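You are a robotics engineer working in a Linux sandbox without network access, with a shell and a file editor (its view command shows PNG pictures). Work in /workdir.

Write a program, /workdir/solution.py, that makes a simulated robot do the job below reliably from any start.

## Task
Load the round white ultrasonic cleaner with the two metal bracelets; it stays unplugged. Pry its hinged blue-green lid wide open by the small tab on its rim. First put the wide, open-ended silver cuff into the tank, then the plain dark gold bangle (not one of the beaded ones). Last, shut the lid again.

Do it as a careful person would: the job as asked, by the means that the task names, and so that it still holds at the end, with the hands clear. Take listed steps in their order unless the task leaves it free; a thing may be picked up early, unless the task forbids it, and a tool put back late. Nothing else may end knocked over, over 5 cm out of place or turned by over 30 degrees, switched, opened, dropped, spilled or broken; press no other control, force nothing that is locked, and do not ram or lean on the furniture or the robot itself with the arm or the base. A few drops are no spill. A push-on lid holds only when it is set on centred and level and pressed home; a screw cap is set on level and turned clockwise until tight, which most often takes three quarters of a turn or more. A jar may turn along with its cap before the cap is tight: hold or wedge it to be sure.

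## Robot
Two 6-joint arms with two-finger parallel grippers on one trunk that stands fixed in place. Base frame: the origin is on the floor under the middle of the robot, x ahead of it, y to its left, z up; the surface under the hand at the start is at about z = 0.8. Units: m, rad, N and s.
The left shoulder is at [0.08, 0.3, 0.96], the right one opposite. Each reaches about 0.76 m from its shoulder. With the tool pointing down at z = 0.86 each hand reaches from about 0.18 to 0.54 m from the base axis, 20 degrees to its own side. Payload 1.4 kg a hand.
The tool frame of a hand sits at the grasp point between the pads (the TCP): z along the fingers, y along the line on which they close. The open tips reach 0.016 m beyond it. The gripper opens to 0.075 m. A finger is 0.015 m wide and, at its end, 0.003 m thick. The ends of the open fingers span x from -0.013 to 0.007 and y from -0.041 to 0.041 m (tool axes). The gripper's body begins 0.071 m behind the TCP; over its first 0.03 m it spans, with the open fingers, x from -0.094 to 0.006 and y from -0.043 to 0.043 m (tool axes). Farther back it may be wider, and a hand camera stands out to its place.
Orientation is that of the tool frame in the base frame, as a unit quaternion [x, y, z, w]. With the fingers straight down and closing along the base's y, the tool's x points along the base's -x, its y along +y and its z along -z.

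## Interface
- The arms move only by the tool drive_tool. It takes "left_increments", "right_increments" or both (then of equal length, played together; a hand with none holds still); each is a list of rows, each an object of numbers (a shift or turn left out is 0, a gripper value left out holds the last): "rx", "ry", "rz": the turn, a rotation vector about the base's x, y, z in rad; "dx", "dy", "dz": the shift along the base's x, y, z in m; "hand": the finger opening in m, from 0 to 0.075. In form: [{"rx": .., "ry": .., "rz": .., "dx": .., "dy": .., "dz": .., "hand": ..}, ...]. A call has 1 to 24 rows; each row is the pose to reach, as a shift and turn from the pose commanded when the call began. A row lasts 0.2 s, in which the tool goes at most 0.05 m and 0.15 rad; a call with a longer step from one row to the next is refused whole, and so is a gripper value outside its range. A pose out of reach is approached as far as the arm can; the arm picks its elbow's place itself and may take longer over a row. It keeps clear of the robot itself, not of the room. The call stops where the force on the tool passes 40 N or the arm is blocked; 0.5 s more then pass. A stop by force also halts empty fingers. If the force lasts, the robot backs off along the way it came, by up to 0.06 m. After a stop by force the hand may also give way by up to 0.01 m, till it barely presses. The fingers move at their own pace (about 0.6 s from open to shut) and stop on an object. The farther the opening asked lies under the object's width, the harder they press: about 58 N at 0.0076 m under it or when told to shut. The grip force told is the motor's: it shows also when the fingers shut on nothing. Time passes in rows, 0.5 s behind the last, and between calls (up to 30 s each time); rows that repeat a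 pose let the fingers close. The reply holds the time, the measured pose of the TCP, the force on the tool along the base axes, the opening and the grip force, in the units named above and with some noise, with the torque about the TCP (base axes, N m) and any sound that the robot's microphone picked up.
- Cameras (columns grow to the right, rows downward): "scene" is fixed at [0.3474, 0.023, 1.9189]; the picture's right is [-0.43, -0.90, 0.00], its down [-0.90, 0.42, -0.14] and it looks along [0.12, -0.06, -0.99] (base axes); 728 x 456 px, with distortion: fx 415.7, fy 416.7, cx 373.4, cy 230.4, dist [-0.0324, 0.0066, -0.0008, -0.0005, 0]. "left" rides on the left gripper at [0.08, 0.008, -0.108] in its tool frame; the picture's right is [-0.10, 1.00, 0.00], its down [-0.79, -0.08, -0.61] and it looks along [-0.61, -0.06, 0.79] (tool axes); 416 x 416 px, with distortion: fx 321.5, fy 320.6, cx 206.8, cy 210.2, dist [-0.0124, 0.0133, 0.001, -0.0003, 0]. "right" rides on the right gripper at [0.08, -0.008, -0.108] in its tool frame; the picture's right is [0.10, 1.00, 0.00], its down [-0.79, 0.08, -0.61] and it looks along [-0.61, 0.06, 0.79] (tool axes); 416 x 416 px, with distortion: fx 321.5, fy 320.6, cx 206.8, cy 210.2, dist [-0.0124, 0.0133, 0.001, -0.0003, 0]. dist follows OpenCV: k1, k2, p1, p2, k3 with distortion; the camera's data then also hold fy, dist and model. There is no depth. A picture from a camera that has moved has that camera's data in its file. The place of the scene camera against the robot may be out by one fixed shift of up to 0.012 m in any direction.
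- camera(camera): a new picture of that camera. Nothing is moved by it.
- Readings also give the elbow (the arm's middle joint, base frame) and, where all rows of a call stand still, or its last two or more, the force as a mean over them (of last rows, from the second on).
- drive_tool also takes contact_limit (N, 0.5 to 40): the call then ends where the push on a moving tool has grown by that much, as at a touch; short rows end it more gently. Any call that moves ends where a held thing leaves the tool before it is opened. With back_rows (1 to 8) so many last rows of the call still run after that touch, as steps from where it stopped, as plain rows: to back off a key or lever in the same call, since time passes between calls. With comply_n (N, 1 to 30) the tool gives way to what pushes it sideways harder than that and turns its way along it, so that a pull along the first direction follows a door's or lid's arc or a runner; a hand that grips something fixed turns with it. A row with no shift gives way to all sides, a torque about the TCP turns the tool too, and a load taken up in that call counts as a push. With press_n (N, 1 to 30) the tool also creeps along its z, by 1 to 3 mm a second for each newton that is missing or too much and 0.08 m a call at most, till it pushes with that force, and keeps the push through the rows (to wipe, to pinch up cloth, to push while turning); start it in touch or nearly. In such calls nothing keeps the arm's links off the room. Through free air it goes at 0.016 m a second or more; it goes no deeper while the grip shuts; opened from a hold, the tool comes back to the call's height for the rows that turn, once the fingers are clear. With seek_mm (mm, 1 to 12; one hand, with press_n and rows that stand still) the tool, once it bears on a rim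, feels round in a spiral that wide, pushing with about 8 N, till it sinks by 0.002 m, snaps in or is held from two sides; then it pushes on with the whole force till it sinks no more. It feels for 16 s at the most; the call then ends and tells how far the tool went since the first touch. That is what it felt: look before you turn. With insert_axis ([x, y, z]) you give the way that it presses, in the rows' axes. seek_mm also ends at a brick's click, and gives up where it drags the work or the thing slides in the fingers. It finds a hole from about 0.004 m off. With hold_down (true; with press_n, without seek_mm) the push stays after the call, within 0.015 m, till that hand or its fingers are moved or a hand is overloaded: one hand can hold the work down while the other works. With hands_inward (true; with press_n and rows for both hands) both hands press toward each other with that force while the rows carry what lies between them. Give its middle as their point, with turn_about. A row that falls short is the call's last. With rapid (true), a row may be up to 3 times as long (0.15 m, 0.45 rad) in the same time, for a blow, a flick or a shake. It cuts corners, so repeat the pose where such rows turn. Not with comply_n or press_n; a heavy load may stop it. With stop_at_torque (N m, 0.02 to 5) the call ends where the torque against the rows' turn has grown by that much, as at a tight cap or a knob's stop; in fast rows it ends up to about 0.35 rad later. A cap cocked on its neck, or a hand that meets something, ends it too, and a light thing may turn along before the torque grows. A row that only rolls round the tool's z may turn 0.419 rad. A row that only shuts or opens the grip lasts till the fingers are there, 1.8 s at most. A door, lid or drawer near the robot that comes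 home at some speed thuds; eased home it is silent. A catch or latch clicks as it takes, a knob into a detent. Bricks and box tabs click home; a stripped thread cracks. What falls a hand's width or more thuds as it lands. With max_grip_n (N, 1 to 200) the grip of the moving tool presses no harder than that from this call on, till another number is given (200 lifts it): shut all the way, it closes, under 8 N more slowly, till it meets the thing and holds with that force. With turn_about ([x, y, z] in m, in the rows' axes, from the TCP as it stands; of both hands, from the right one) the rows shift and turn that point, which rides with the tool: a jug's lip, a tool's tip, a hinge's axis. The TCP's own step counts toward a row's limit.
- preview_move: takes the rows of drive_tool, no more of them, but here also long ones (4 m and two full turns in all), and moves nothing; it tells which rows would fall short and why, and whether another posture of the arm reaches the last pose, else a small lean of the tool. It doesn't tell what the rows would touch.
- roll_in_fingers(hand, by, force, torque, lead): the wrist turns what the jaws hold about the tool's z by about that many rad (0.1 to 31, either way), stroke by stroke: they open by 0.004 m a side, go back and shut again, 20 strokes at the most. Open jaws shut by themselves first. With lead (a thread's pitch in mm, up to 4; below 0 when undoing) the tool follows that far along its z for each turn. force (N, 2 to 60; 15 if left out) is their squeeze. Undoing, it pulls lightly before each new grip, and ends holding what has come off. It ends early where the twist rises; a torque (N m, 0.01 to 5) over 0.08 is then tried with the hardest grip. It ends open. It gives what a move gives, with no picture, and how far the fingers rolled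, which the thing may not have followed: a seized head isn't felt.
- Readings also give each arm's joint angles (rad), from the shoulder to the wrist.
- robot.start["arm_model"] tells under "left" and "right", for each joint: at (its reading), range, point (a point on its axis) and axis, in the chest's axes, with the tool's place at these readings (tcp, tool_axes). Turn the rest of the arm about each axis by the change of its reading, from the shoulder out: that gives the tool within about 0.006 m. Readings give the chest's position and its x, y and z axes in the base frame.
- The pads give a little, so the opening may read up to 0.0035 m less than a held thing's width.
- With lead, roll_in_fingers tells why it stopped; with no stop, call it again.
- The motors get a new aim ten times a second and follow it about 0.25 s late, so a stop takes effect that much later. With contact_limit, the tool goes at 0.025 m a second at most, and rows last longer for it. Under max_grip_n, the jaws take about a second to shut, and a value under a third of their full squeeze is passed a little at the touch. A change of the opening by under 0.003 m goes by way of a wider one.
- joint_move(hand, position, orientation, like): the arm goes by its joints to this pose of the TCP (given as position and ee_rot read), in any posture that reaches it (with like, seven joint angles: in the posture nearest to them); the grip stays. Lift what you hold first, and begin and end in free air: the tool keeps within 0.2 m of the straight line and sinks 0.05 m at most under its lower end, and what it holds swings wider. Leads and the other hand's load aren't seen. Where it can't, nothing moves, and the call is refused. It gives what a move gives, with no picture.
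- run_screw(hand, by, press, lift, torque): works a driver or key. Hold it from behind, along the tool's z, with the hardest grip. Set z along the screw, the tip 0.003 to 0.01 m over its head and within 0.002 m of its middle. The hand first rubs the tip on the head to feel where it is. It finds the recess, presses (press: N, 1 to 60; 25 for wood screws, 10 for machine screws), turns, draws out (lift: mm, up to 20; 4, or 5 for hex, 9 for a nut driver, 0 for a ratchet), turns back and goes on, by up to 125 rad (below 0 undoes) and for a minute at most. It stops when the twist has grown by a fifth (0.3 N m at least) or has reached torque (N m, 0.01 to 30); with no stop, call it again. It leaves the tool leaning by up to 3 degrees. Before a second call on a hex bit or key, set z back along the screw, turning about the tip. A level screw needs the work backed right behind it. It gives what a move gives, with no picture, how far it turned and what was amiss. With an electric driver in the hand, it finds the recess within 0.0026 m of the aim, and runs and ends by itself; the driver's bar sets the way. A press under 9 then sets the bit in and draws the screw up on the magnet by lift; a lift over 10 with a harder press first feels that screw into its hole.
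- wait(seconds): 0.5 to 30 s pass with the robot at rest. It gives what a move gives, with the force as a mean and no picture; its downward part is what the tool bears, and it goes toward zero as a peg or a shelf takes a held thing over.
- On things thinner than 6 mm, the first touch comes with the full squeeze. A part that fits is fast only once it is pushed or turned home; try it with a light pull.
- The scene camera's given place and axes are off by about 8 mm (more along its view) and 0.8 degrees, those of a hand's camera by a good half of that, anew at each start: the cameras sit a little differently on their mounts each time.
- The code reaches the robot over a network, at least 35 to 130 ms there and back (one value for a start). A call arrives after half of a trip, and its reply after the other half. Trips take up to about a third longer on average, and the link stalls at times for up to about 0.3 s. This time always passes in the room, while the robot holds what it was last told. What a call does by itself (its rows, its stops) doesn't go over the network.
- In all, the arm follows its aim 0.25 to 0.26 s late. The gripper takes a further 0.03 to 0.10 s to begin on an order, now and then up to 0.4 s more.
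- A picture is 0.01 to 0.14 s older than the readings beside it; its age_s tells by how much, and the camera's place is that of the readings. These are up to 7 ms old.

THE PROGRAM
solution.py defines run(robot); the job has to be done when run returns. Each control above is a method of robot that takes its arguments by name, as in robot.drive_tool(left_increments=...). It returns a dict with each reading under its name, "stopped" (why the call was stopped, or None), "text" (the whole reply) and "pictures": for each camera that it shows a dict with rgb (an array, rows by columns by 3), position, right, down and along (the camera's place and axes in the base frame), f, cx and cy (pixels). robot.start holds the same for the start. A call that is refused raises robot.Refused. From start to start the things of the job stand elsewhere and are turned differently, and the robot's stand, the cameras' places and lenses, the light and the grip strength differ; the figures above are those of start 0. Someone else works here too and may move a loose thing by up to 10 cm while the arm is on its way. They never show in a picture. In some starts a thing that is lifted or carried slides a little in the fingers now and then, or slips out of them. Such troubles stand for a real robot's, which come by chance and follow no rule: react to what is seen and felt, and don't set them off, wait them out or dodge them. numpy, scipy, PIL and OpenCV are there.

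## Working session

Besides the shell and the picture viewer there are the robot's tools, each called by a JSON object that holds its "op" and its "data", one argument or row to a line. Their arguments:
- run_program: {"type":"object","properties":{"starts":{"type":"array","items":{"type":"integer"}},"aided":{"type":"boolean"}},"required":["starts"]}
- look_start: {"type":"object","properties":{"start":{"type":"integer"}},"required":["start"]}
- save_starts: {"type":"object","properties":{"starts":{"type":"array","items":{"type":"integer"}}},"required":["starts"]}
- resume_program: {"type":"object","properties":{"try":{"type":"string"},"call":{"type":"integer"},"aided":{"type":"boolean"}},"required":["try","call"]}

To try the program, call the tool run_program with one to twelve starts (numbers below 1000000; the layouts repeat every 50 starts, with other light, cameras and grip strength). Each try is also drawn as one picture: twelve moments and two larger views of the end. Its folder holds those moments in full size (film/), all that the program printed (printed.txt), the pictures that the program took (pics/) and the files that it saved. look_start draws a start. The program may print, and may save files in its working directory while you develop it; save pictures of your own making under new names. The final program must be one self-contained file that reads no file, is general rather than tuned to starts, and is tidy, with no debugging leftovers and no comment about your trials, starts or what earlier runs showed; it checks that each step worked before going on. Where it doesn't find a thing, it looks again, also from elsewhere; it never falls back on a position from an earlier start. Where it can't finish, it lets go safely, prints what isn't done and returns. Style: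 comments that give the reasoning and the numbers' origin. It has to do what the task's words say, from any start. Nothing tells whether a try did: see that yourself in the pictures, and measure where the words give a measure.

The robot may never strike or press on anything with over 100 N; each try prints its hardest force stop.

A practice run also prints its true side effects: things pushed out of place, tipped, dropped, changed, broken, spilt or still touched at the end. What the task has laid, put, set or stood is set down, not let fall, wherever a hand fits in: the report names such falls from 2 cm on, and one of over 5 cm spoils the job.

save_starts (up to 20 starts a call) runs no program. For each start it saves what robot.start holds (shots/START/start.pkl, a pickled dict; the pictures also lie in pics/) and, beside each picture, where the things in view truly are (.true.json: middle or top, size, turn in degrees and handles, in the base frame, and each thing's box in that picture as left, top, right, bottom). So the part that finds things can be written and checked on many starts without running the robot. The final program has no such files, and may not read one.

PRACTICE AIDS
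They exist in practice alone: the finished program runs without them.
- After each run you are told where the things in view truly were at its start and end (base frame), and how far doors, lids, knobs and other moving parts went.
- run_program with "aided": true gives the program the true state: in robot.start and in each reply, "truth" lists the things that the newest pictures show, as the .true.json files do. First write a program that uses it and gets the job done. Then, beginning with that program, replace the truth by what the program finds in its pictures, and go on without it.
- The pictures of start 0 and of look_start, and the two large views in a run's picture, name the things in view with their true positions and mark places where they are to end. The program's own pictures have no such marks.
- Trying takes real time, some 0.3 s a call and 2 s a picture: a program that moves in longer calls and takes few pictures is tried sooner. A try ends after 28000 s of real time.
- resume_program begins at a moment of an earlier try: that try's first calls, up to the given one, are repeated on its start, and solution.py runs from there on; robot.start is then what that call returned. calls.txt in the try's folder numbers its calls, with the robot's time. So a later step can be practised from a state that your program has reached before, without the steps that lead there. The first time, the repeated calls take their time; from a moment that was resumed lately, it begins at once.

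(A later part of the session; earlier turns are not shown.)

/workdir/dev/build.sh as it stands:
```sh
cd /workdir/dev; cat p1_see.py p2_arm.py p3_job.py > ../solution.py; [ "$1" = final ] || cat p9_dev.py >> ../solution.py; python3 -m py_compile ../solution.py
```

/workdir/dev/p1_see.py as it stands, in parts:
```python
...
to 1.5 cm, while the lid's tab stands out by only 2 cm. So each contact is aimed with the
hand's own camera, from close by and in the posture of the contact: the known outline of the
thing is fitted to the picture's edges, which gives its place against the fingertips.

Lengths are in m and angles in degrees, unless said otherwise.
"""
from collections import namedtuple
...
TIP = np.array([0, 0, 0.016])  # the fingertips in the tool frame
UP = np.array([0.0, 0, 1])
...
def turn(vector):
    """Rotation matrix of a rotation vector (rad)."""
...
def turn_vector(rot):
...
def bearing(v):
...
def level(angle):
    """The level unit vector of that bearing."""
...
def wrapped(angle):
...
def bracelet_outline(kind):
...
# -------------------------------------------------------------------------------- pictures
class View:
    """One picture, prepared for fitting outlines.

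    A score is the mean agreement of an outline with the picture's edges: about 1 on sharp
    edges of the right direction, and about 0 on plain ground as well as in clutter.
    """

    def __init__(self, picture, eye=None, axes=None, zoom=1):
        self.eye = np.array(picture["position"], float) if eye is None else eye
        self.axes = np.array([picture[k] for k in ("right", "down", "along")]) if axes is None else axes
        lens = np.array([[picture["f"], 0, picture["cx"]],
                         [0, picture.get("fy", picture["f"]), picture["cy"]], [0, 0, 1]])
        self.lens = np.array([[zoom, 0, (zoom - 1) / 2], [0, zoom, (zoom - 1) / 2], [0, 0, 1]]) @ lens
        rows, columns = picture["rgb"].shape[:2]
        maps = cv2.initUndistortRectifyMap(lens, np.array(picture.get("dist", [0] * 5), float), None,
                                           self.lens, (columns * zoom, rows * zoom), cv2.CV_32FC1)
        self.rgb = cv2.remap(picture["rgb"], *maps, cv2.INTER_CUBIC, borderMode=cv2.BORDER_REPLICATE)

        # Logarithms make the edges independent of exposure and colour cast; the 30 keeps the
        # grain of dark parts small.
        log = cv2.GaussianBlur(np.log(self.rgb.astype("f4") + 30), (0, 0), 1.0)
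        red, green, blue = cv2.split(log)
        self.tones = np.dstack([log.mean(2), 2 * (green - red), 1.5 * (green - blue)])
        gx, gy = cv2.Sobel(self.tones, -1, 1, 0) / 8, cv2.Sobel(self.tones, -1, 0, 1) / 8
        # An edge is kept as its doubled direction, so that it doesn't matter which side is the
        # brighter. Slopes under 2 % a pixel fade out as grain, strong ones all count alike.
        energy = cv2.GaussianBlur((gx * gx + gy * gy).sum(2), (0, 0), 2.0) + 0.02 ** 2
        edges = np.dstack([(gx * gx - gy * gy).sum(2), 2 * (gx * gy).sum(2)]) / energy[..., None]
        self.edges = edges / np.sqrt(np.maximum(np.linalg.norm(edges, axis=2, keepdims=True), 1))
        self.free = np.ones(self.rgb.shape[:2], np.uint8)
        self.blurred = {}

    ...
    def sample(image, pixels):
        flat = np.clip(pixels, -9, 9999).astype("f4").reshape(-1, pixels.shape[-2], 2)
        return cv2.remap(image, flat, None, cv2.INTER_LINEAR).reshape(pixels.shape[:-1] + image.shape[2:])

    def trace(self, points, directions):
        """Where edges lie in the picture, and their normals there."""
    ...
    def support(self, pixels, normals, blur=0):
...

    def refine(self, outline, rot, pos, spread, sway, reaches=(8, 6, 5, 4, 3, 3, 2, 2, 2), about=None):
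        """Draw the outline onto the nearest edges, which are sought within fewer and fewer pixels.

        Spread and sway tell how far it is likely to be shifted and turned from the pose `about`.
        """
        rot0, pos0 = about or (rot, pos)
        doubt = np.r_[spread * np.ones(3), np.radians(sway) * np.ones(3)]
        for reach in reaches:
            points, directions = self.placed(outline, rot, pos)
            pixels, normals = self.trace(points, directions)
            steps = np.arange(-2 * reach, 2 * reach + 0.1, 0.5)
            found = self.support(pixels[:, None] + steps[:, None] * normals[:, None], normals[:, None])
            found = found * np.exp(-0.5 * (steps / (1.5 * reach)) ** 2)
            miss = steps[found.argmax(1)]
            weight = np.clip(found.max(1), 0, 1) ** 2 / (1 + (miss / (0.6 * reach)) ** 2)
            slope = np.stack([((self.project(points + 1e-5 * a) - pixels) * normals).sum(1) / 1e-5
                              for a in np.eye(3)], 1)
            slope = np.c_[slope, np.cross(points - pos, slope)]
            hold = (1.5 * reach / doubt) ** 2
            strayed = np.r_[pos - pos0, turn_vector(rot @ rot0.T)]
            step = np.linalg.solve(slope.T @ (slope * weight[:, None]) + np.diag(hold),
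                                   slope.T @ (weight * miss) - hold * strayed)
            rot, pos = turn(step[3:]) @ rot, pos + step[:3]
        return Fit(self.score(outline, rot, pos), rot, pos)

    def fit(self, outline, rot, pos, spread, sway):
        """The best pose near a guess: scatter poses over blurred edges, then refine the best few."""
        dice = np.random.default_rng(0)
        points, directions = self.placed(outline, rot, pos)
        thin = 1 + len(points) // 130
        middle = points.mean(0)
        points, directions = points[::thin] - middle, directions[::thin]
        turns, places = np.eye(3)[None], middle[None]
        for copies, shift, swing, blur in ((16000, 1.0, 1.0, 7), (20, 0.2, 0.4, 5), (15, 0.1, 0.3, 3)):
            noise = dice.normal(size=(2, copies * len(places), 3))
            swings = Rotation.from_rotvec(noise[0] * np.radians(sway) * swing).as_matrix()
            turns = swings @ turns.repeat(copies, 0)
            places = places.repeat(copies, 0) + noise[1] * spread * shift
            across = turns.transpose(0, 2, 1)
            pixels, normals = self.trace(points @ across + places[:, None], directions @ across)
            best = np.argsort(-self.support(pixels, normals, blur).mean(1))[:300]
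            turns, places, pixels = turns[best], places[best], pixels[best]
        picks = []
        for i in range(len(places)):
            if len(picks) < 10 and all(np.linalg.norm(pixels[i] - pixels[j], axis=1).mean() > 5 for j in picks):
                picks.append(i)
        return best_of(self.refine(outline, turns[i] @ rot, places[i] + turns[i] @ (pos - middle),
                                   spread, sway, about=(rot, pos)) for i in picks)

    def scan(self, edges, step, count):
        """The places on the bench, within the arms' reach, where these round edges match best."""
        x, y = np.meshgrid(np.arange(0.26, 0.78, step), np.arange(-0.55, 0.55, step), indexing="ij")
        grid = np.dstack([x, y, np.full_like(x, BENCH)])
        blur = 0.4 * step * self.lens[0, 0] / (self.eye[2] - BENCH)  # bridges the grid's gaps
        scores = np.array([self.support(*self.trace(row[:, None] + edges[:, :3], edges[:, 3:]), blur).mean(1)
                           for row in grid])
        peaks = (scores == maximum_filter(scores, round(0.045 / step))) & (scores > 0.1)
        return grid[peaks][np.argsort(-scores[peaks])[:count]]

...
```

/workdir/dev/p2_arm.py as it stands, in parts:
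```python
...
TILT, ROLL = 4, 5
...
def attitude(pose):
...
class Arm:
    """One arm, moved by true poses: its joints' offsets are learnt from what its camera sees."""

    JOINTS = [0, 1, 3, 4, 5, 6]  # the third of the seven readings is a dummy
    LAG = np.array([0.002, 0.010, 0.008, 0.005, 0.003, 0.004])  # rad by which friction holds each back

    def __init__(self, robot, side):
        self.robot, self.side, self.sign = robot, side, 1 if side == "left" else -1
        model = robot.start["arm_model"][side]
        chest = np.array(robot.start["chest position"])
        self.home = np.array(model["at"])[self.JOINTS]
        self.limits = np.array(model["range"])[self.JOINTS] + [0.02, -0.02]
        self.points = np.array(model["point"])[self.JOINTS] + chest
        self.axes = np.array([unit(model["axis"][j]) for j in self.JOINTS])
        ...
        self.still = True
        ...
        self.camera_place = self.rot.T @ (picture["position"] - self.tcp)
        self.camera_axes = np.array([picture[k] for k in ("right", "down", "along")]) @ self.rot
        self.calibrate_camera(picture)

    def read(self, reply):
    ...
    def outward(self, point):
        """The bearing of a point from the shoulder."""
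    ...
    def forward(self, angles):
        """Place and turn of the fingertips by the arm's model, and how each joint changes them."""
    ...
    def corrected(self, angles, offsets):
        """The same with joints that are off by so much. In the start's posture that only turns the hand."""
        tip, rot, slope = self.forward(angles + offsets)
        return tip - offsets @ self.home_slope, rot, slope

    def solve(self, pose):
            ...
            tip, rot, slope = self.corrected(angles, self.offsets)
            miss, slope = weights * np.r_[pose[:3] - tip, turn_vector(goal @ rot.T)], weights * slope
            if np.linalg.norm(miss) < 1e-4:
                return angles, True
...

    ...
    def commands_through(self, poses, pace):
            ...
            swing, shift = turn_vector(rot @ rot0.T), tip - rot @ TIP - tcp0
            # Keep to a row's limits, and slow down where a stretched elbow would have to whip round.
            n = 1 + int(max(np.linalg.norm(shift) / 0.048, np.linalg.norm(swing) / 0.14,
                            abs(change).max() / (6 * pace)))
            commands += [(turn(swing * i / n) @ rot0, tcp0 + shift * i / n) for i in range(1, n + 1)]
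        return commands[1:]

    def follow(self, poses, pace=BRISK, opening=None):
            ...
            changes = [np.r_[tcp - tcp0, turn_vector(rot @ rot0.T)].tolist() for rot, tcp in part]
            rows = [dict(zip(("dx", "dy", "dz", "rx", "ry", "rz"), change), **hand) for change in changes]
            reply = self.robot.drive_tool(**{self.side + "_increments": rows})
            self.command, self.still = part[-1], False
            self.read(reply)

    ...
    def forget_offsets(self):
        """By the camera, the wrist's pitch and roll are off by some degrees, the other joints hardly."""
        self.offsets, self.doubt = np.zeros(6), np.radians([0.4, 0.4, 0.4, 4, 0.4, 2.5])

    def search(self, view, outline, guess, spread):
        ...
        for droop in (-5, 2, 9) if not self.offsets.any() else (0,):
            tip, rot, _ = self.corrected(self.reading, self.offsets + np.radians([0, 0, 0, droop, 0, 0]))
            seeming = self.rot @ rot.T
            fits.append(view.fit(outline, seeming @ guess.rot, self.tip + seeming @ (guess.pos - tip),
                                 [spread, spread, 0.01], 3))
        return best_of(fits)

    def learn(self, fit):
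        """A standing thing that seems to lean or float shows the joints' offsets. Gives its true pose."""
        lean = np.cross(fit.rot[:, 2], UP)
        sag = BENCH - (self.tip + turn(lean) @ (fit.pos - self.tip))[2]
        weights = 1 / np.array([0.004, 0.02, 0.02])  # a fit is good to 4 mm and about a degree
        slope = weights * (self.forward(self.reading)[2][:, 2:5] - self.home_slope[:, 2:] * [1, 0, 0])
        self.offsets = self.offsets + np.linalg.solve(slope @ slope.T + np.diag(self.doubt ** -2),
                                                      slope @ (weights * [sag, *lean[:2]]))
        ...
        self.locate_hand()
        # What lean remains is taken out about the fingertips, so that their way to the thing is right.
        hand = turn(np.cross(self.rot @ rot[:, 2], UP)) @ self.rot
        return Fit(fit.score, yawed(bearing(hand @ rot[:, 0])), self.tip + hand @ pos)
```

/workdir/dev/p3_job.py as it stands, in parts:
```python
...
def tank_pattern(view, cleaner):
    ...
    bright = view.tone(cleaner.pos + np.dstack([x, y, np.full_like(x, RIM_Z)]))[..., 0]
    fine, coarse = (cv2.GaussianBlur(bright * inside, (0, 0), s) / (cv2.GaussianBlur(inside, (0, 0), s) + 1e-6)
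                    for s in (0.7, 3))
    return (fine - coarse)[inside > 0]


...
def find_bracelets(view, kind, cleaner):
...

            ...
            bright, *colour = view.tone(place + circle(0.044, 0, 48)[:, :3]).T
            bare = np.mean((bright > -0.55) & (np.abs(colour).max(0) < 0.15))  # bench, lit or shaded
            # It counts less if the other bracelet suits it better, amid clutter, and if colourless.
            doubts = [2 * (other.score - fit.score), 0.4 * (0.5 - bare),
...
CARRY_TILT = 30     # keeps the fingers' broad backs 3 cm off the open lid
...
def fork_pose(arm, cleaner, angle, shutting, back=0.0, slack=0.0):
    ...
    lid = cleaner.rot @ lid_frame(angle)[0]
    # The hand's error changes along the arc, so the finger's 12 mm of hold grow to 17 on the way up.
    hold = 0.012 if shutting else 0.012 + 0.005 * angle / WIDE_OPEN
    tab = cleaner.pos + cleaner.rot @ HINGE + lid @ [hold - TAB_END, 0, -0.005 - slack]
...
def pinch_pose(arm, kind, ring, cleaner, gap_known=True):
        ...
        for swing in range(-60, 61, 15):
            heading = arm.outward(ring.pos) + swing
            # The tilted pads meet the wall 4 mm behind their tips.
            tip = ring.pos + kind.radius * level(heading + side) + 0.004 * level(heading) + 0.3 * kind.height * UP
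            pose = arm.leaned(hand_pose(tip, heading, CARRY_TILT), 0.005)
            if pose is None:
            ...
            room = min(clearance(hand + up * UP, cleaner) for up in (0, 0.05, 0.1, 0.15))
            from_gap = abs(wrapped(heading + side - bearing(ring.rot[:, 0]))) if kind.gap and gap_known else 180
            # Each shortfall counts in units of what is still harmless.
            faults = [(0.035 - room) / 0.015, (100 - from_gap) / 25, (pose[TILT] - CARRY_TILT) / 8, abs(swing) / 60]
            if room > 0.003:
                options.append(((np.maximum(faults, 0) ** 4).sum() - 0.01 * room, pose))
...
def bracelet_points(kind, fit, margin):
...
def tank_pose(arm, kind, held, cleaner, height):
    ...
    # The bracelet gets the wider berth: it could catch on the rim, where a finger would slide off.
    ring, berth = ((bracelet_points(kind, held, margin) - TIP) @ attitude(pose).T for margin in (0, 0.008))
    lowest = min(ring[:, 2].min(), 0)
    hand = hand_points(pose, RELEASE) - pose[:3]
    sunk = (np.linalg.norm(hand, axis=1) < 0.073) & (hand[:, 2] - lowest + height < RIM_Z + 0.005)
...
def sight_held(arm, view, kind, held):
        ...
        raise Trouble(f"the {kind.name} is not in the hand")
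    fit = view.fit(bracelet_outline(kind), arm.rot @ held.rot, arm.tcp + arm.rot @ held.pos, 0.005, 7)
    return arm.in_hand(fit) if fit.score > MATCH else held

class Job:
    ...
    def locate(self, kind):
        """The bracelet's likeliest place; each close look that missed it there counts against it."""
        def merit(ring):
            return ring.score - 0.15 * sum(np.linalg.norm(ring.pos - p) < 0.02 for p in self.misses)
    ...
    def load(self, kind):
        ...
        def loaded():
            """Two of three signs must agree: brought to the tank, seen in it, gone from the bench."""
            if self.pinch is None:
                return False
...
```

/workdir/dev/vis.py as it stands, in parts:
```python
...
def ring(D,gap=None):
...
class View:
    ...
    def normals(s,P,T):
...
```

```bash
cd /workdir/dev; sh build.sh final; cp ../solution.py /tmp/before.py
cat > /tmp/wrap.py <<'EOF'
def sub(fn, pairs):
    s = open(fn).read()
    for a, b in pairs:
        assert s.count(a) == 1, (fn, a, s.count(a))
        s = s.replace(a, b)
    open(fn, 'w').write(s)

sub('p1_see.py', [
('''hand's own camera, from close by and in the posture of the contact: the known outline of the
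thing is fitted to the picture's edges, which gives its place against the fingertips.
''', '''hand's own camera, from close by and in the posture of the contact: the known outline of the
thing is fitted to the picture's edges, which gives its place against the fingertips. As all
things stand level on the bench, each such fit also tells how far the arm's joints are off.
After each step the hands withdraw, a look from above checks it, and if need be it is repeated.
'''),
('''        self.axes = np.array([picture[k] for k in ("right", "down", "along")]) if axes is None else axes
        lens = np.array([[picture["f"], 0, picture["cx"]],
                         [0, picture.get("fy", picture["f"]), picture["cy"]], [0, 0, 1]])
        self.lens = np.array([[zoom, 0, (zoom - 1) / 2], [0, zoom, (zoom - 1) / 2], [0, 0, 1]]) @ lens
        rows, columns = picture["rgb"].shape[:2]
        maps = cv2.initUndistortRectifyMap(lens, np.array(picture.get("dist", [0] * 5), float), None,
                                           self.lens, (columns * zoom, rows * zoom), cv2.CV_32FC1)
        self.rgb = cv2.remap(picture["rgb"], *maps, cv2.INTER_CUBIC, borderMode=cv2.BORDER_REPLICATE)
''', '''        self.axes = stated_axes(picture) if axes is None else axes
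        lens = np.array([[picture["f"], 0, picture["cx"]],
                         [0, picture.get("fy", picture["f"]), picture["cy"]], [0, 0, 1]])
        shift = (zoom - 1) / 2  # pixels count from their middles
        self.lens = np.array([[zoom, 0, shift], [0, zoom, shift], [0, 0, 1]]) @ lens
        raw, distortion = picture["rgb"], np.array(picture.get("dist", [0] * 5), float)
        size = raw.shape[1] * zoom, raw.shape[0] * zoom
        maps = cv2.initUndistortRectifyMap(lens, distortion, None, self.lens, size, cv2.CV_32FC1)
        self.rgb = cv2.remap(raw, *maps, cv2.INTER_CUBIC, borderMode=cv2.BORDER_REPLICATE)
'''),
('''class View:
''', '''def stated_axes(picture):
    return np.array([picture[k] for k in ("right", "down", "along")])


class View:
'''),
('''        return cv2.remap(image, flat, None, cv2.INTER_LINEAR).reshape(pixels.shape[:-1] + image.shape[2:])
''', '''        values = cv2.remap(image, flat, None, cv2.INTER_LINEAR)
        return values.reshape(pixels.shape[:-1] + image.shape[2:])
'''),
('''    def refine(self, outline, rot, pos, spread, sway, reaches=(8, 6, 5, 4, 3, 3, 2, 2, 2), about=None):
        """Draw the outline onto the nearest edges, which are sought within fewer and fewer pixels.
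''', '''    def refine(self, outline, rot, pos, spread, sway, reaches=(8, 6, 5, 4, 3, 3, 2, 2, 2),
               about=None):
        """Draw the outline onto the nearest edges, which are sought within fewer and fewer pixels.
'''),
('''            found = self.support(pixels[:, None] + steps[:, None] * normals[:, None], normals[:, None])
            found = found * np.exp(-0.5 * (steps / (1.5 * reach)) ** 2)
''', '''            probes = pixels[:, None] + steps[:, None] * normals[:, None]
            nearness = np.exp(-0.5 * (steps / (1.5 * reach)) ** 2)
            found = self.support(probes, normals[:, None]) * nearness
'''),
('''        """The best pose near a guess: scatter poses over blurred edges, then refine the best few."""
''', '''        """The best pose near a guess: scatter poses over blurred edges, refine the best few."""
'''),
('''        for copies, shift, swing, blur in ((16000, 1.0, 1.0, 7), (20, 0.2, 0.4, 5), (15, 0.1, 0.3, 3)):
''', '''        rounds = (16000, 1.0, 1.0, 7), (20, 0.2, 0.4, 5), (15, 0.1, 0.3, 3)  # from coarse to fine
        for copies, shift, swing, blur in rounds:
'''),
('''            if len(picks) < 10 and all(np.linalg.norm(pixels[i] - pixels[j], axis=1).mean() > 5 for j in picks):
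''', '''            gaps = (np.linalg.norm(pixels[i] - pixels[j], axis=1).mean() for j in picks)
            if len(picks) < 10 and all(gap > 5 for gap in gaps):
'''),
('''        scores = np.array([self.support(*self.trace(row[:, None] + edges[:, :3], edges[:, 3:]), blur).mean(1)
                           for row in grid])
''', '''        traces = (self.trace(row[:, None] + edges[:, :3], edges[:, 3:]) for row in grid)
        scores = np.array([self.support(*trace, blur).mean(1) for trace in traces])
'''),
])

sub('p2_arm.py', [
('''    LAG = np.array([0.002, 0.010, 0.008, 0.005, 0.003, 0.004])  # rad by which friction holds each back
''', '''    # By the readings, friction holds each joint back by this much (rad).
    LAG = np.array([0.002, 0.010, 0.008, 0.005, 0.003, 0.004])
'''),
('''np.array([picture[k] for k in ("right", "down", "along")]) @ self.rot''', '''stated_axes(picture) @ self.rot'''),
('''        """The same with joints that are off by so much. In the start's posture that only turns the hand."""
''', '''        """The same with joints that are off; in the home posture that only turns the hand."""
'''),
('''            miss, slope = weights * np.r_[pose[:3] - tip, turn_vector(goal @ rot.T)], weights * slope
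''', '''            miss = weights * np.r_[pose[:3] - tip, turn_vector(goal @ rot.T)]
            slope = weights * slope
'''),
('''            # Keep to a row's limits, and slow down where a stretched elbow would have to whip round.
''', '''            # Keep to a row's limits, and slow down where a stretched elbow would whip round.
'''),
('''            commands += [(turn(swing * i / n) @ rot0, tcp0 + shift * i / n) for i in range(1, n + 1)]
''', '''            commands += [(turn(swing * i / n) @ rot0, tcp0 + shift * i / n)
                         for i in range(1, n + 1)]
'''),
('''            rows = [dict(zip(("dx", "dy", "dz", "rx", "ry", "rz"), change), **hand) for change in changes]
''', '''            rows = [dict(zip(("dx", "dy", "dz", "rx", "ry", "rz"), change), **hand)
                    for change in changes]
'''),
('''        """By the camera, the wrist's pitch and roll are off by some degrees, the other joints hardly."""
''', '''        """By the camera, the wrist's pitch and roll are off by some degrees, the rest hardly."""
'''),
('''            tip, rot, _ = self.corrected(self.reading, self.offsets + np.radians([0, 0, 0, droop, 0, 0]))
            seeming = self.rot @ rot.T
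            fits.append(view.fit(outline, seeming @ guess.rot, self.tip + seeming @ (guess.pos - tip),
                                 [spread, spread, 0.01], 3))
''', '''            offsets = self.offsets + np.radians([0, 0, 0, droop, 0, 0])
            tip, rot, _ = self.corrected(self.reading, offsets)
            seeming = self.rot @ rot.T
            pos = self.tip + seeming @ (guess.pos - tip)
            fits.append(view.fit(outline, seeming @ guess.rot, pos, [spread, spread, 0.01], 3))
'''),
('''        """A standing thing that seems to lean or float shows the joints' offsets. Gives its true pose."""
''', '''        """A standing thing's seeming lean and height show the joints' offsets. Gives its pose."""
'''),
('''        slope = weights * (self.forward(self.reading)[2][:, 2:5] - self.home_slope[:, 2:] * [1, 0, 0])
''', '''        slope = self.forward(self.reading)[2][:, 2:5]  # of the height and the two leans
        slope = weights * (slope - self.home_slope[:, 2:] * [1, 0, 0])
'''),
('''        # What lean remains is taken out about the fingertips, so that their way to the thing is right.
''', '''        # What lean remains is taken out about the fingertips, to keep their way to the thing right.
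'''),
])

sub('p3_job.py', [
('''    fine, coarse = (cv2.GaussianBlur(bright * inside, (0, 0), s) / (cv2.GaussianBlur(inside, (0, 0), s) + 1e-6)
                    for s in (0.7, 3))
''', '''    fine, coarse = (cv2.GaussianBlur(bright * inside, (0, 0), blur)
                    / (cv2.GaussianBlur(inside, (0, 0), blur) + 1e-6) for blur in (0.7, 3))
'''),
('''            bare = np.mean((bright > -0.55) & (np.abs(colour).max(0) < 0.15))  # bench, lit or shaded
''', '''            bare = np.mean((bright > -0.55) & (abs(np.array(colour)) < 0.15).all(0))  # shade too
'''.replace('''            bare = np.mean((bright > -0.55) & (abs(np.array(colour)) < 0.15).all(0))  # shade too
''', '''            # The share of its surroundings that is plain bench, lit or shaded.
            bare = np.mean((bright > -0.55) & (np.abs(colour).max(0) < 0.15))
''')),
('''    # The hand's error changes along the arc, so the finger's 12 mm of hold grow to 17 on the way up.
''', '''    # The hand's error changes along the arc, so the finger's 12 mm of hold grow to 17 going up.
'''),
('''            heading = arm.outward(ring.pos) + swing
            # The tilted pads meet the wall 4 mm behind their tips.
            tip = ring.pos + kind.radius * level(heading + side) + 0.004 * level(heading) + 0.3 * kind.height * UP
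''', '''            heading = arm.outward(ring.pos) + swing
            wall = ring.pos + kind.radius * level(heading + side) + 0.3 * kind.height * UP
            tip = wall + 0.004 * level(heading)  # the tilted pads meet it 4 mm behind their tips
'''),
('''            from_gap = abs(wrapped(heading + side - bearing(ring.rot[:, 0]))) if kind.gap and gap_known else 180
            # Each shortfall counts in units of what is still harmless.
            faults = [(0.035 - room) / 0.015, (100 - from_gap) / 25, (pose[TILT] - CARRY_TILT) / 8, abs(swing) / 60]
''', '''            from_gap = 180
            if kind.gap and gap_known:
                from_gap = abs(wrapped(heading + side - bearing(ring.rot[:, 0])))
            # Each shortfall counts in units of what is still harmless.
            faults = [(0.035 - room) / 0.015, (100 - from_gap) / 25,
                      (pose[TILT] - CARRY_TILT) / 8, abs(swing) / 60]
'''),
('''    ring, berth = ((bracelet_points(kind, held, margin) - TIP) @ attitude(pose).T for margin in (0, 0.008))
''', '''    ring, berth = ((bracelet_points(kind, held, margin) - TIP) @ attitude(pose).T
                   for margin in (0, 0.008))
'''),
('''    fit = view.fit(bracelet_outline(kind), arm.rot @ held.rot, arm.tcp + arm.rot @ held.pos, 0.005, 7)
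''', '''    rot, pos = arm.rot @ held.rot, arm.tcp + arm.rot @ held.pos
    fit = view.fit(bracelet_outline(kind), rot, pos, 0.005, 7)
'''),
('''        """The bracelet's likeliest place; each close look that missed it there counts against it."""
''', '''        """The bracelet's likeliest place; each close look that missed it there counts against."""
'''),
('''            """Two of three signs must agree: brought to the tank, seen in it, gone from the bench."""
''', '''            """Two of three signs decide: brought to the tank, seen in it, gone from the bench."""
'''),
])
EOF
python3 /tmp/wrap.py && sh build.sh final && awk 'length>100{print FILENAME":"FNR": "$0}' p1_see.py p2_arm.py p3_job.py
cat > /tmp/unused.py <<'EOF'
import ast, collections, builtins
src = open('/workdir/solution.py').read()
t = ast.parse(src)
loads = collections.Counter(); stores = collections.Counter(); al = collections.Counter(); as_ = collections.Counter()
for n in ast.walk(t):
    if isinstance(n, ast.Name): (loads if isinstance(n.ctx, ast.Load) else stores)[n.id] += 1
    if isinstance(n, ast.Attribute): (al if isinstance(n.ctx, ast.Load) else as_)[n.attr] += 1
    if isinstance(n, (ast.FunctionDef, ast.ClassDef)): stores[n.name] += 1
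    if isinstance(n, ast.arg): stores[n.arg] += 1
    if isinstance(n, ast.alias): stores[n.asname or n.name] += 1
    if isinstance(n, ast.ExceptHandler) and n.name: stores[n.name] += 1
print('unused', [k for k in stores if not loads[k] and not al[k]])
print('undefined', [k for k in loads if not stores[k] and not hasattr(builtins, k)])
print('attr unused', [k for k in as_ if not al[k]])
for f in ast.walk(t):
    if isinstance(f, ast.FunctionDef):
        l = {n.id for n in ast.walk(f) if isinstance(n, ast.Name) and isinstance(n.ctx, ast.Load)}
        s = {n.id for n in ast.walk(f) if isinstance(n, ast.Name) and not isinstance(n.ctx, ast.Load)} | {a.arg for a in f.args.args}
        if s - l - {'_', 'self'}: print(f.name, s - l)
EOF
python3 /tmp/unused.py; python3 - <<'EOF'
import ast, difflib
a = ast.unparse(ast.parse(open('/tmp/before.py').read())).split('\n'); b = ast.unparse(ast.parse(open('/workdir/solution.py').read())).split('\n')
for l in difflib.unified_diff(a, b, n=0, lineterm=''):
    if '"""' not in l and not l.startswith('@@'): print(l[:190])
EOF
```

```text
unused ['run', '__init__', '_']
undefined []
attr unused []
--- 
+++ 
-thing is fitted to the picture's edges, which gives its place against the fingertips.
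+thing is fitted to the picture's edges, which gives its place against the fingertips. As all
+things stand level on the bench, each such fit also tells how far the arm's joints are off.
+After each step the hands withdraw, a look from above checks it, and if need be it is repeated.
+def stated_axes(picture):
+    return np.array([picture[k] for k in ('right', 'down', 'along')])
+
-        self.axes = np.array([picture[k] for k in ('right', 'down', 'along')]) if axes is None else axes
+        self.axes = stated_axes(picture) if axes is None else axes
-        self.lens = np.array([[zoom, 0, (zoom - 1) / 2], [0, zoom, (zoom - 1) / 2], [0, 0, 1]]) @ lens
-        rows, columns = picture['rgb'].shape[:2]
-        maps = cv2.initUndistortRectifyMap(lens, np.array(picture.get('dist', [0] * 5), float), None, self.lens, (columns * zoom, rows * zoom), cv2.CV_32FC1)
-        self.rgb = cv2.remap(picture['rgb'], *maps, cv2.INTER_CUBIC, borderMode=cv2.BORDER_REPLICATE)
+        shift = (zoom - 1) / 2
+        self.lens = np.array([[zoom, 0, shift], [0, zoom, shift], [0, 0, 1]]) @ lens
+        raw, distortion = (picture['rgb'], np.array(picture.get('dist', [0] * 5), float))
+        size = (raw.shape[1] * zoom, raw.shape[0] * zoom)
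+        maps = cv2.initUndistortRectifyMap(lens, distortion, None, self.lens, size, cv2.CV_32FC1)
+        self.rgb = cv2.remap(raw, *maps, cv2.INTER_CUBIC, borderMode=cv2.BORDER_REPLICATE)
-        return cv2.remap(image, flat, None, cv2.INTER_LINEAR).reshape(pixels.shape[:-1] + image.shape[2:])
+        values = cv2.remap(image, flat, None, cv2.INTER_LINEAR)
+        return values.reshape(pixels.shape[:-1] + image.shape[2:])
-            found = self.support(pixels[:, None] + steps[:, None] * normals[:, None], normals[:, None])
-            found = found * np.exp(-0.5 * (steps / (1.5 * reach)) ** 2)
+            probes = pixels[:, None] + steps[:, None] * normals[:, None]
+            nearness = np.exp(-0.5 * (steps / (1.5 * reach)) ** 2)
+            found = self.support(probes, normals[:, None]) * nearness
-        for copies, shift, swing, blur in ((16000, 1.0, 1.0, 7), (20, 0.2, 0.4, 5), (15, 0.1, 0.3, 3)):
+        rounds = ((16000, 1.0, 1.0, 7), (20, 0.2, 0.4, 5), (15, 0.1, 0.3, 3))
+        for copies, shift, swing, blur in rounds:
-            if len(picks) < 10 and all((np.linalg.norm(pixels[i] - pixels[j], axis=1).mean() > 5 for j in picks)):
+            gaps = (np.linalg.norm(pixels[i] - pixels[j], axis=1).mean() for j in picks)
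+            if len(picks) < 10 and all((gap > 5 for gap in gaps)):
-        scores = np.array([self.support(*self.trace(row[:, None] + edges[:, :3], edges[:, 3:]), blur).mean(1) for row in grid])
+        traces = (self.trace(row[:, None] + edges[:, :3], edges[:, 3:]) for row in grid)
+        scores = np.array([self.support(*trace, blur).mean(1) for trace in traces])
-        self.camera_axes = np.array([picture[k] for k in ('right', 'down', 'along')]) @ self.rot
+        self.camera_axes = stated_axes(picture) @ self.rot
-            miss, slope = (weights * np.r_[pose[:3] - tip, turn_vector(goal @ rot.T)], weights * slope)
+            miss = weights * np.r_[pose[:3] - tip, turn_vector(goal @ rot.T)]
+            slope = weights * slope
-            tip, rot, _ = self.corrected(self.reading, self.offsets + np.radians([0, 0, 0, droop, 0, 0]))
+            offsets = self.offsets + np.radians([0, 0, 0, droop, 0, 0])
+            tip, rot, _ = self.corrected(self.reading, offsets)
-            fits.append(view.fit(outline, seeming @ guess.rot, self.tip + seeming @ (guess.pos - tip), [spread, spread, 0.01], 3))
+            pos = self.tip + seeming @ (guess.pos - tip)
+            fits.append(view.fit(outline, seeming @ guess.rot, pos, [spread, spread, 0.01], 3))
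-        slope = weights * (self.forward(self.reading)[2][:, 2:5] - self.home_slope[:, 2:] * [1, 0, 0])
+        slope = self.forward(self.reading)[2][:, 2:5]
+        slope = weights * (slope - self.home_slope[:, 2:] * [1, 0, 0])
-    fine, coarse = (cv2.GaussianBlur(bright * inside, (0, 0), s) / (cv2.GaussianBlur(inside, (0, 0), s) + 1e-06) for s in (0.7, 3))
+    fine, coarse = (cv2.GaussianBlur(bright * inside, (0, 0), blur) / (cv2.GaussianBlur(inside, (0, 0), blur) + 1e-06) for blur in (0.7, 3))
-            tip = ring.pos + kind.radius * level(heading + side) + 0.004 * level(heading) + 0.3 * kind.height * UP
+            wall = ring.pos + kind.radius * level(heading + side) + 0.3 * kind.height * UP
+            tip = wall + 0.004 * level(heading)
-            from_gap = abs(wrapped(heading + side - bearing(ring.rot[:, 0]))) if kind.gap and gap_known else 180
+            from_gap = 180
+            if kind.gap and gap_known:
+                from_gap = abs(wrapped(heading + side - bearing(ring.rot[:, 0])))
-    fit = view.fit(bracelet_outline(kind), arm.rot @ held.rot, arm.tcp + arm.rot @ held.pos, 0.005, 7)
+    rot, pos = (arm.rot @ held.rot, arm.tcp + arm.rot @ held.pos)
+    fit = view.fit(bracelet_outline(kind), rot, pos, 0.005, 7)
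```

{"op": "run_program", "data": {
  "starts": [168,109,117,212,303,321]
}}

```text
start 168: the program ran to its end; ended at 167 s after 87 calls; force stops 0; side effects: none; picture: runs/034_start168/film.png
truly, at the start (base frame, m): cleaner lid middle [0.609, 0.05, 0.916], turned to -0.0 degrees (shut 0.0, open 100.0); silver cuff middle [0.617, -0.2, 0.812], turned 170.0 degrees; gold bangle middle [0.457, 0.285, 0.806], turned -11.0 degrees; cleaner start key middle [0.509, 0.05, 0.854], slid to -0.0 (shut 0.0, open 0.002); ultrasonic cleaner middle [0.593, 0.05, 0.855], turned -90.0 degrees; plain brass bar middle [0.695, 0.43, 0.803], turned -90.0 degrees; flower brooch middle [0.722, 0.245, 0.81], turned -90.0 degrees; repair tray middle [0.75, 0.25, 0.807], turned -90.0 degrees; flat oval glass bead middle [0.805, -0.275, 0.807], turned -38.0 degrees; bronze coin bead middle [0.814, -0.235, 0.806], turned -115.0 degrees; faceted crystal bead middle [0.821, -0.279, 0.809], turned -100.0 degrees; sponge middle [0.74, 0.57, 0.816]; ultrasonic cleaner cord middle [0.771, 0.067, 0.818]; packet of two rings middle [0.836, -0.361, 0.817], turned -138.0 degrees
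truly, at the end (base frame, m): cleaner lid middle [0.609, 0.05, 0.916], turned to -0.0 degrees (shut 0.0, open 100.0)
truly, parts that move: cleaner lid turns from 0 (shut) to 100 (open) degrees: -0 at the start, -0 to 94.3 on the way, -0 at the end; cleaner start key slides from 0 (shut) to 2 (open) mm: -0 at the start, -0 to -0 on the way, -0 at the end
Both bracelets are in the tank and the lid is shut.

start 109: the program ran to its end; ended at 159 s after 82 calls; force stops 0; side effects: none; picture: runs/034_start109/film.png
truly, at the start (base frame, m): cleaner lid middle [0.559, 0.0, 0.916], turned to -0.0 degrees (shut 0.0, open 100.0); silver cuff middle [0.418, -0.268, 0.812], turned -96.0 degrees; gold bangle middle [0.583, 0.199, 0.806], turned 13.0 degrees; plain brass bar middle [0.645, 0.38, 0.803], turned -90.0 degrees; flower brooch middle [0.672, 0.195, 0.81], turned -90.0 degrees; cleaner start key middle [0.459, 0.0, 0.854], slid to -0.0 (shut 0.0, open 0.002); repair tray middle [0.7, 0.2, 0.807], turned -90.0 degrees; ultrasonic cleaner middle [0.543, 0.0, 0.855], turned -90.0 degrees; flower glass bead middle [0.744, -0.296, 0.808], turned 18.0 degrees; foil glass bead middle [0.747, -0.282, 0.809], turned -98.0 degrees; flat oval glass bead middle [0.755, -0.325, 0.807], turned -38.0 degrees; heart bead middle [0.756, -0.269, 0.806], turned -82.0 degrees; bronze coin bead middle [0.764, -0.285, 0.806], turned -115.0 degrees; sponge middle [0.69, 0.52, 0.816]; small heart bead middle [0.767, -0.299, 0.809], turned -20.0 degrees; faceted crystal bead middle [0.771, -0.329, 0.809], turned -100.0 degrees
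truly, at the end (base frame, m): cleaner lid middle [0.559, 0.0, 0.916], turned to -0.0 degrees (shut 0.0, open 100.0)
truly, parts that move: cleaner lid turns from 0 (shut) to 100 (open) degrees: -0 at the start, -0 to 95.9 on the way, -0 at the end; cleaner start key slides from 0 (shut) to 2 (open) mm: -0 at the start, -0 to -0 on the way, -0 at the end
Both bracelets are in the tank and the lid is shut.

start 117: the program ran to its end; ended at 156 s after 82 calls; force stops 0; side effects: none; picture: runs/034_start117/film.png
truly, at the start (base frame, m): cleaner lid middle [0.509, 0.05, 0.916], turned to -0.0 degrees (shut 0.0, open 100.0); silver cuff middle [0.475, -0.205, 0.812], turned -21.0 degrees; gold bangle middle [0.454, 0.345, 0.806], turned -43.0 degrees; flower brooch middle [0.622, 0.245, 0.81], turned -90.0 degrees; plain brass bar middle [0.595, 0.43, 0.803], turned -90.0 degrees; repair tray middle [0.65, 0.25, 0.807], turned -90.0 degrees; ultrasonic cleaner middle [0.493, 0.05, 0.855], turned -90.0 degrees; head pin middle [0.689, -0.25, 0.814], turned 100.0 degrees; flower glass bead middle [0.694, -0.246, 0.808], turned 18.0 degrees; foil glass bead middle [0.697, -0.232, 0.809], turned -98.0 degrees; flat oval glass bead middle [0.705, -0.275, 0.807], turned -38.0 degrees; heart bead middle [0.706, -0.219, 0.806], turned -82.0 degrees; bronze coin bead middle [0.714, -0.235, 0.806], turned -115.0 degrees; faceted crystal bead middle [0.721, -0.279, 0.809], turned -100.0 degrees; small heart bead middle [0.717, -0.249, 0.809], turned -20.0 degrees; packet of two rings middle [0.736, -0.361, 0.817], turned -138.0 degrees
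truly, at the end (base frame, m): cleaner lid middle [0.509, 0.05, 0.916], turned to -0.0 degrees (shut 0.0, open 100.0); plain brass bar middle [0.595, 0.43, 0.803], turned -90.0 degrees
truly, parts that move: cleaner lid turns from 0 (shut) to 100 (open) degrees: -0 at the start, -0 to 95.9 on the way, -0 at the end; cleaner start key slides from 0 (shut) to 2 (open) mm: -0 at the start, -0 to -0 on the way, -0 at the end; glue remover spray trigger turns from 0 (shut) to 20 (open) degrees: -0 at the start, -0 to -0 on the way, -0 at the end
Both bracelets are in the tank and the lid is shut.

start 212: the program ran to its end; ended at 169 s after 84 calls; force stops 0; side effects: none; picture: runs/034_start212/film.png
truly, at the start (base frame, m): cleaner lid middle [0.609, 0.0, 0.916], turned to -0.0 degrees (shut 0.0, open 100.0); silver cuff middle [0.577, -0.295, 0.812], turned 18.0 degrees; gold bangle middle [0.529, 0.274, 0.806], turned -143.0 degrees; plain brass bar middle [0.695, 0.38, 0.803], turned -90.0 degrees; flower brooch middle [0.722, 0.195, 0.81], turned -90.0 degrees; ultrasonic cleaner middle [0.593, 0.0, 0.855], turned -90.0 degrees; repair tray middle [0.75, 0.2, 0.807], turned -90.0 degrees; flower glass bead middle [0.794, -0.296, 0.808], turned 18.0 degrees; foil glass bead middle [0.797, -0.282, 0.809], turned -98.0 degrees; flat oval glass bead middle [0.805, -0.325, 0.807], turned -38.0 degrees; heart bead middle [0.806, -0.269, 0.806], turned -82.0 degrees; bronze coin bead middle [0.814, -0.285, 0.806], turned -115.0 degrees; small heart bead middle [0.817, -0.299, 0.809], turned -20.0 degrees; faceted crystal bead middle [0.821, -0.329, 0.809], turned -100.0 degrees
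truly, at the end (base frame, m): cleaner lid middle [0.609, 0.0, 0.916], turned to -0.0 degrees (shut 0.0, open 100.0)
truly, parts that move: cleaner lid turns from 0 (shut) to 100 (open) degrees: -0 at the start, -0 to 92.1 on the way, -0 at the end; cleaner start key slides from 0 (shut) to 2 (open) mm: -0 at the start, -0 to -0 on the way, -0 at the end
Both bracelets are in the tank and the lid is shut.

start 303: the program ran to its end; ended at 170 s after 83 calls; force stops 0; side effects: none; picture: runs/034_start303/film.png
truly, at the start (base frame, m): cleaner lid middle [0.609, -0.05, 0.916], turned to -0.0 degrees (shut 0.0, open 100.0); silver cuff middle [0.616, -0.274, 0.812], turned -128.0 degrees; gold bangle middle [0.52, 0.165, 0.806], turned -30.0 degrees; cleaner start key middle [0.509, -0.05, 0.854], slid to -0.0 (shut 0.0, open 0.002); plain brass bar middle [0.695, 0.33, 0.803], turned -90.0 degrees; ultrasonic cleaner middle [0.593, -0.05, 0.855], turned -90.0 degrees; flower brooch middle [0.722, 0.145, 0.81], turned -90.0 degrees; sponge middle [0.74, 0.47, 0.816]; repair tray middle [0.75, 0.15, 0.807], turned -90.0 degrees; flower glass bead middle [0.794, -0.346, 0.808], turned 18.0 degrees; foil glass bead middle [0.797, -0.332, 0.809], turned -98.0 degrees; heart bead middle [0.806, -0.319, 0.806], turned -82.0 degrees; flat oval glass bead middle [0.805, -0.375, 0.807], turned -38.0 degrees; bronze coin bead middle [0.814, -0.335, 0.806], turned -115.0 degrees; small heart bead middle [0.817, -0.349, 0.809], turned -20.0 degrees; faceted crystal bead middle [0.821, -0.379, 0.809], turned -100.0 degrees
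truly, at the end (base frame, m): cleaner lid middle [0.609, -0.05, 0.916], turned to -0.0 degrees (shut 0.0, open 100.0); silver cuff middle [0.635, -0.053, 0.867], turned -109.0 degrees; gold bangle middle [0.621, -0.062, 0.878], turned -47.0 degrees
truly, parts that move: cleaner lid turns from 0 (shut) to 100 (open) degrees: -0 at the start, -0 to 95.5 on the way, -0 at the end; cleaner start key slides from 0 (shut) to 2 (open) mm: -0 at the start, -0 to -0 on the way, -0 at the end
Both bracelets are in the tank and the lid is shut.

start 321: the program ran to its end; ended at 162 s after 84 calls; force stops 0; side effects: none; picture: runs/034_start321/film.png
truly, at the start (base frame, m): cleaner lid middle [0.509, 0.0, 0.916], turned to -0.0 degrees (shut 0.0, open 100.0); silver cuff middle [0.435, -0.249, 0.812], turned -74.0 degrees; gold bangle middle [0.441, 0.185, 0.806], turned -31.0 degrees; plain brass bar middle [0.595, 0.38, 0.803], turned -90.0 degrees; flower brooch middle [0.622, 0.195, 0.81], turned -90.0 degrees; repair tray middle [0.65, 0.2, 0.807], turned -90.0 degrees; cleaner start key middle [0.409, 0.0, 0.854], slid to -0.0 (shut 0.0, open 0.002); flower glass bead middle [0.694, -0.296, 0.808], turned 18.0 degrees; foil glass bead middle [0.697, -0.282, 0.809], turned -98.0 degrees; ultrasonic cleaner middle [0.493, 0.0, 0.855], turned -90.0 degrees; flat oval glass bead middle [0.705, -0.325, 0.807], turned -38.0 degrees; heart bead middle [0.706, -0.269, 0.806], turned -82.0 degrees; bronze coin bead middle [0.714, -0.285, 0.806], turned -115.0 degrees; small heart bead middle [0.717, -0.299, 0.809], turned -20.0 degrees; faceted crystal bead middle [0.721, -0.329, 0.809], turned -100.0 degrees; sponge middle [0.64,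 0.52, 0.816]
truly, at the end (base frame, m): cleaner lid middle [0.509, 0.0, 0.916], turned to -0.0 degrees (shut 0.0, open 100.0)
truly, parts that move: cleaner lid turns from 0 (shut) to 100 (open) degrees: -0 at the start, -0 to 95.4 on the way, -0 at the end; cleaner start key slides from 0 (shut) to 2 (open) mm: -0 at the start, -0 to -0 on the way, -0 at the end
Both bracelets are in the tank and the lid is shut.
```

View /workdir/runs/034_start168/film.png

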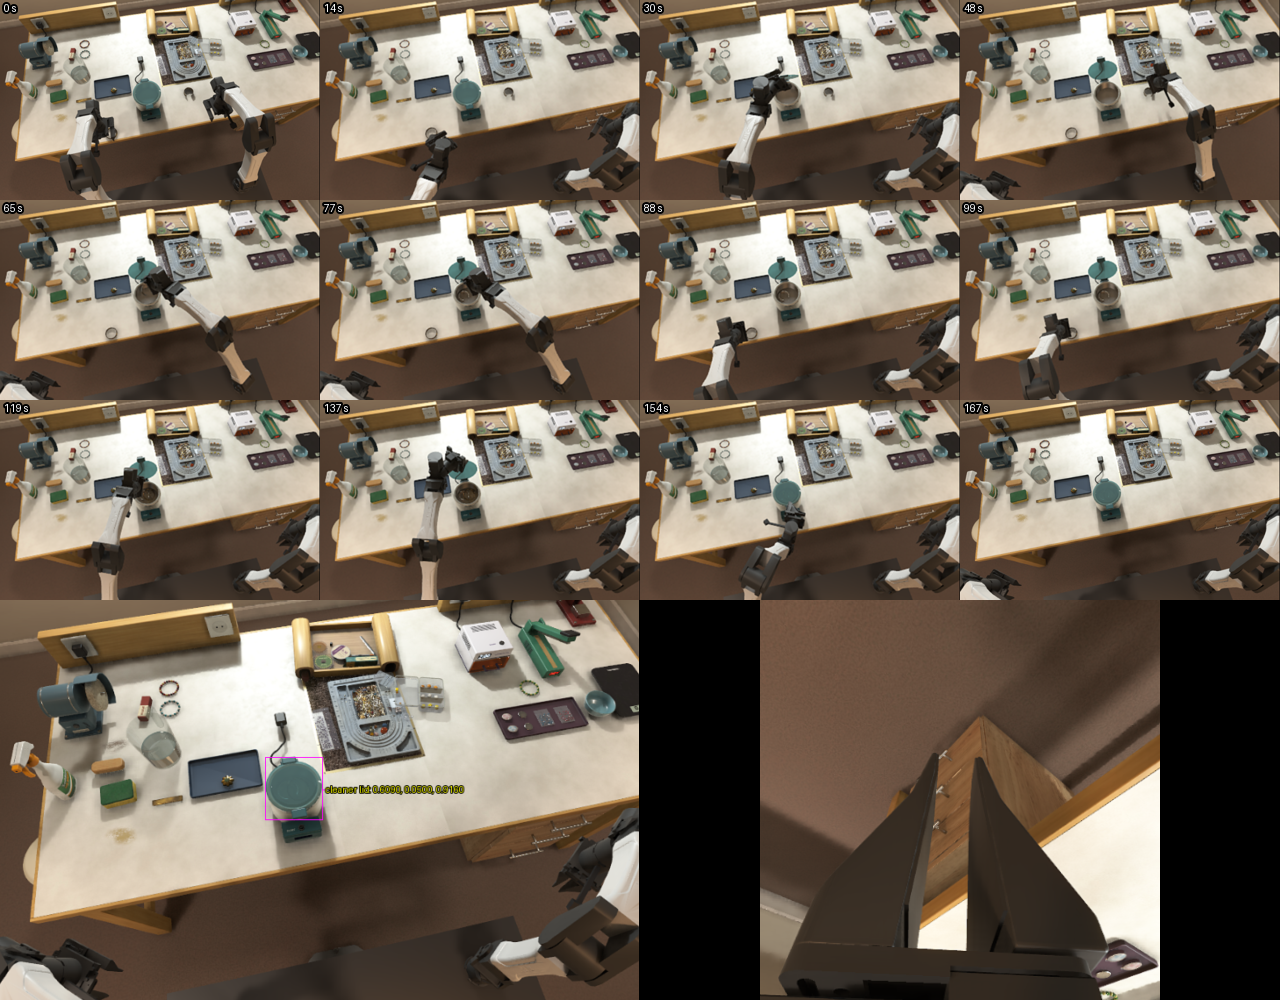

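```bash
cd /workdir/runs/034_start168; ls . pics film; head -30 calls.txt | cut -c1-220; cat /workdir/dev/mont.py; cat /workdir/dev/audit.py
```

```text
.:
calls.txt
film
film.png
pics
printed.txt
solution.py

film:
00_0s.png
01_14s.png
02_30s.png
03_48s.png
04_65s.png
05_77s.png
06_88s.png
07_99s.png
08_119s.png
09_137s.png
10_154s.png
11_167s.png

pics:
000_left.json
000_left.png
000_right.json
000_right.png
000_scene.json
000_scene.png
004_scene.json
004_scene.png
009_left.json
009_left.png
013_left.json
013_left.png
022_scene.json
022_scene.png
026_right.json
026_right.png
030_right.json
030_right.png
038_right.json
038_right.png
042_right.json
042_right.png
053_scene.json
053_scene.png
057_left.json
057_left.png
060_left.json
060_left.png
073_left.json
073_left.png
077_left.json
077_left.png
087_scene.json
087_scene.png
091_left.json
091_left.png
094_left.json
094_left.png
106_left.json
106_left.png
110_scene.json
110_scene.png
1 4.0 s drive_tool
2 7.4 s drive_tool
3 7.4 s camera
4 13.8 s drive_tool
5 16.3 s drive_tool
6 17.4 s wait
7 17.4 s camera
8 20.6 s drive_tool
9 21.6 s wait
10 21.7 s camera
11 23.6 s drive_tool
12 24.7 s wait
13 30.1 s drive_tool
14 34.5 s drive_tool
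15 37.3 s drive_tool
16 41.9 s drive_tool
17 42.0 s camera
18 47.6 s drive_tool
19 48.7 s wait
20 48.8 s camera
21 52.2 s drive_tool
22 53.3 s wait
23 53.4 s camera
24 55.3 s drive_tool
25 56.5 s drive_tool
26 57.6 s wait
27 58.8 s drive_tool
28 59.9 s drive_tool
29 61.0 s wait
30 61.0 s camera
import sys,glob
from PIL import Image,ImageDraw
def mont(files,out='/tmp/m.png',cols=4,w=416):
    ims=[Image.open(f).convert('RGB') for f in files]
    ims=[i.resize((w,int(i.height*w/i.width)),Image.LANCZOS) for i in ims]
    h=max(i.height for i in ims)
    W=Image.new('RGB',(w*min(cols,len(ims)),h*((len(ims)+cols-1)//cols)))
    for k,(i,f) in enumerate(zip(ims,files)):
        ImageDraw.Draw(i).text((3,3),f.split('/')[-3][-8:]+' '+f.split('/')[-1],fill=(255,0,0))
        W.paste(i,(w*(k%cols),h*(k//cols)))
    W.save(out)
if __name__=='__main__': mont(sys.argv[3:],cols=int(sys.argv[1]),w=int(sys.argv[2]))
import pickle,glob,sys,re,numpy as np
np.set_printoptions(precision=0,suppress=True,linewidth=200)
for f in sorted(sum((glob.glob(f'/workdir/runs/{a}/log.pkl') for a in sys.argv[1:]),[])):
    L=pickle.load(open(f,'rb'));T={};T0={};w={'left':1,'right':1};ev=[]
    for i,(n,k,r) in enumerate(L):
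        P=dict(T)
        for t in r.get('truth',[]): T[t['name']]=t;T0.setdefault(t['name'],t)
        for h in w:
            if h+'_grip_width' in r:
                x=r[h+'_grip_width']
                if (x<.01)!=(w[h]<.01) and T:
                    b=min(('silver cuff','gold bangle'),key=lambda b:np.linalg.norm(np.array(P[b]['centre'])-r[h+'_position']))
                    d=(np.array(T[b]['centre'])-P[b]['centre'])*1000
                    ev.append(f"{b[0]}{'G' if x<.01 else 'R'}{np.hypot(*d[:2]):.0f}/{d[2]:.0f}/t{P[b]['tilt'] if x>.01 else T[b]['tilt']}")
                w[h]=x
    tr=open(f.replace('log.pkl','trace.txt')).read()
    sc={}
    for m in re.finditer(r'FIT \d+ (\w+) .*\n\s+learn .* (\S+)\n',tr): sc.setdefault(m[1],[]).append(float(m[2]))
    dz=min(float(m[1].split()[2]) for m in re.finditer(r'(?:err|rest) \[(.*?)\]',tr))
    offs={m[1]:m[2].split()[3::2] for m in re.finditer(r'learn (\w) \[(.*?)\]',tr)}
    s=''
    if T:
        c=np.array(T['cleaner lid']['pivot'])-[.085,0,.115]
        s=' '.join(str(((np.array(T[b]['centre'])-c)*1000).round().astype(int)) for b in('silver cuff','gold bangle'))+' mv%.0f'%(1000*np.linalg.norm(np.array(T['cleaner lid']['pivot'])-T0['cleaner lid']['pivot']))
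    print(f.split('start')[1][:-8],s,*ev,'dz',dz,*[f'{k[0]}{min(v)}' for k,v in sc.items()],*[k+','.join(v) for k,v in offs.items()])
```

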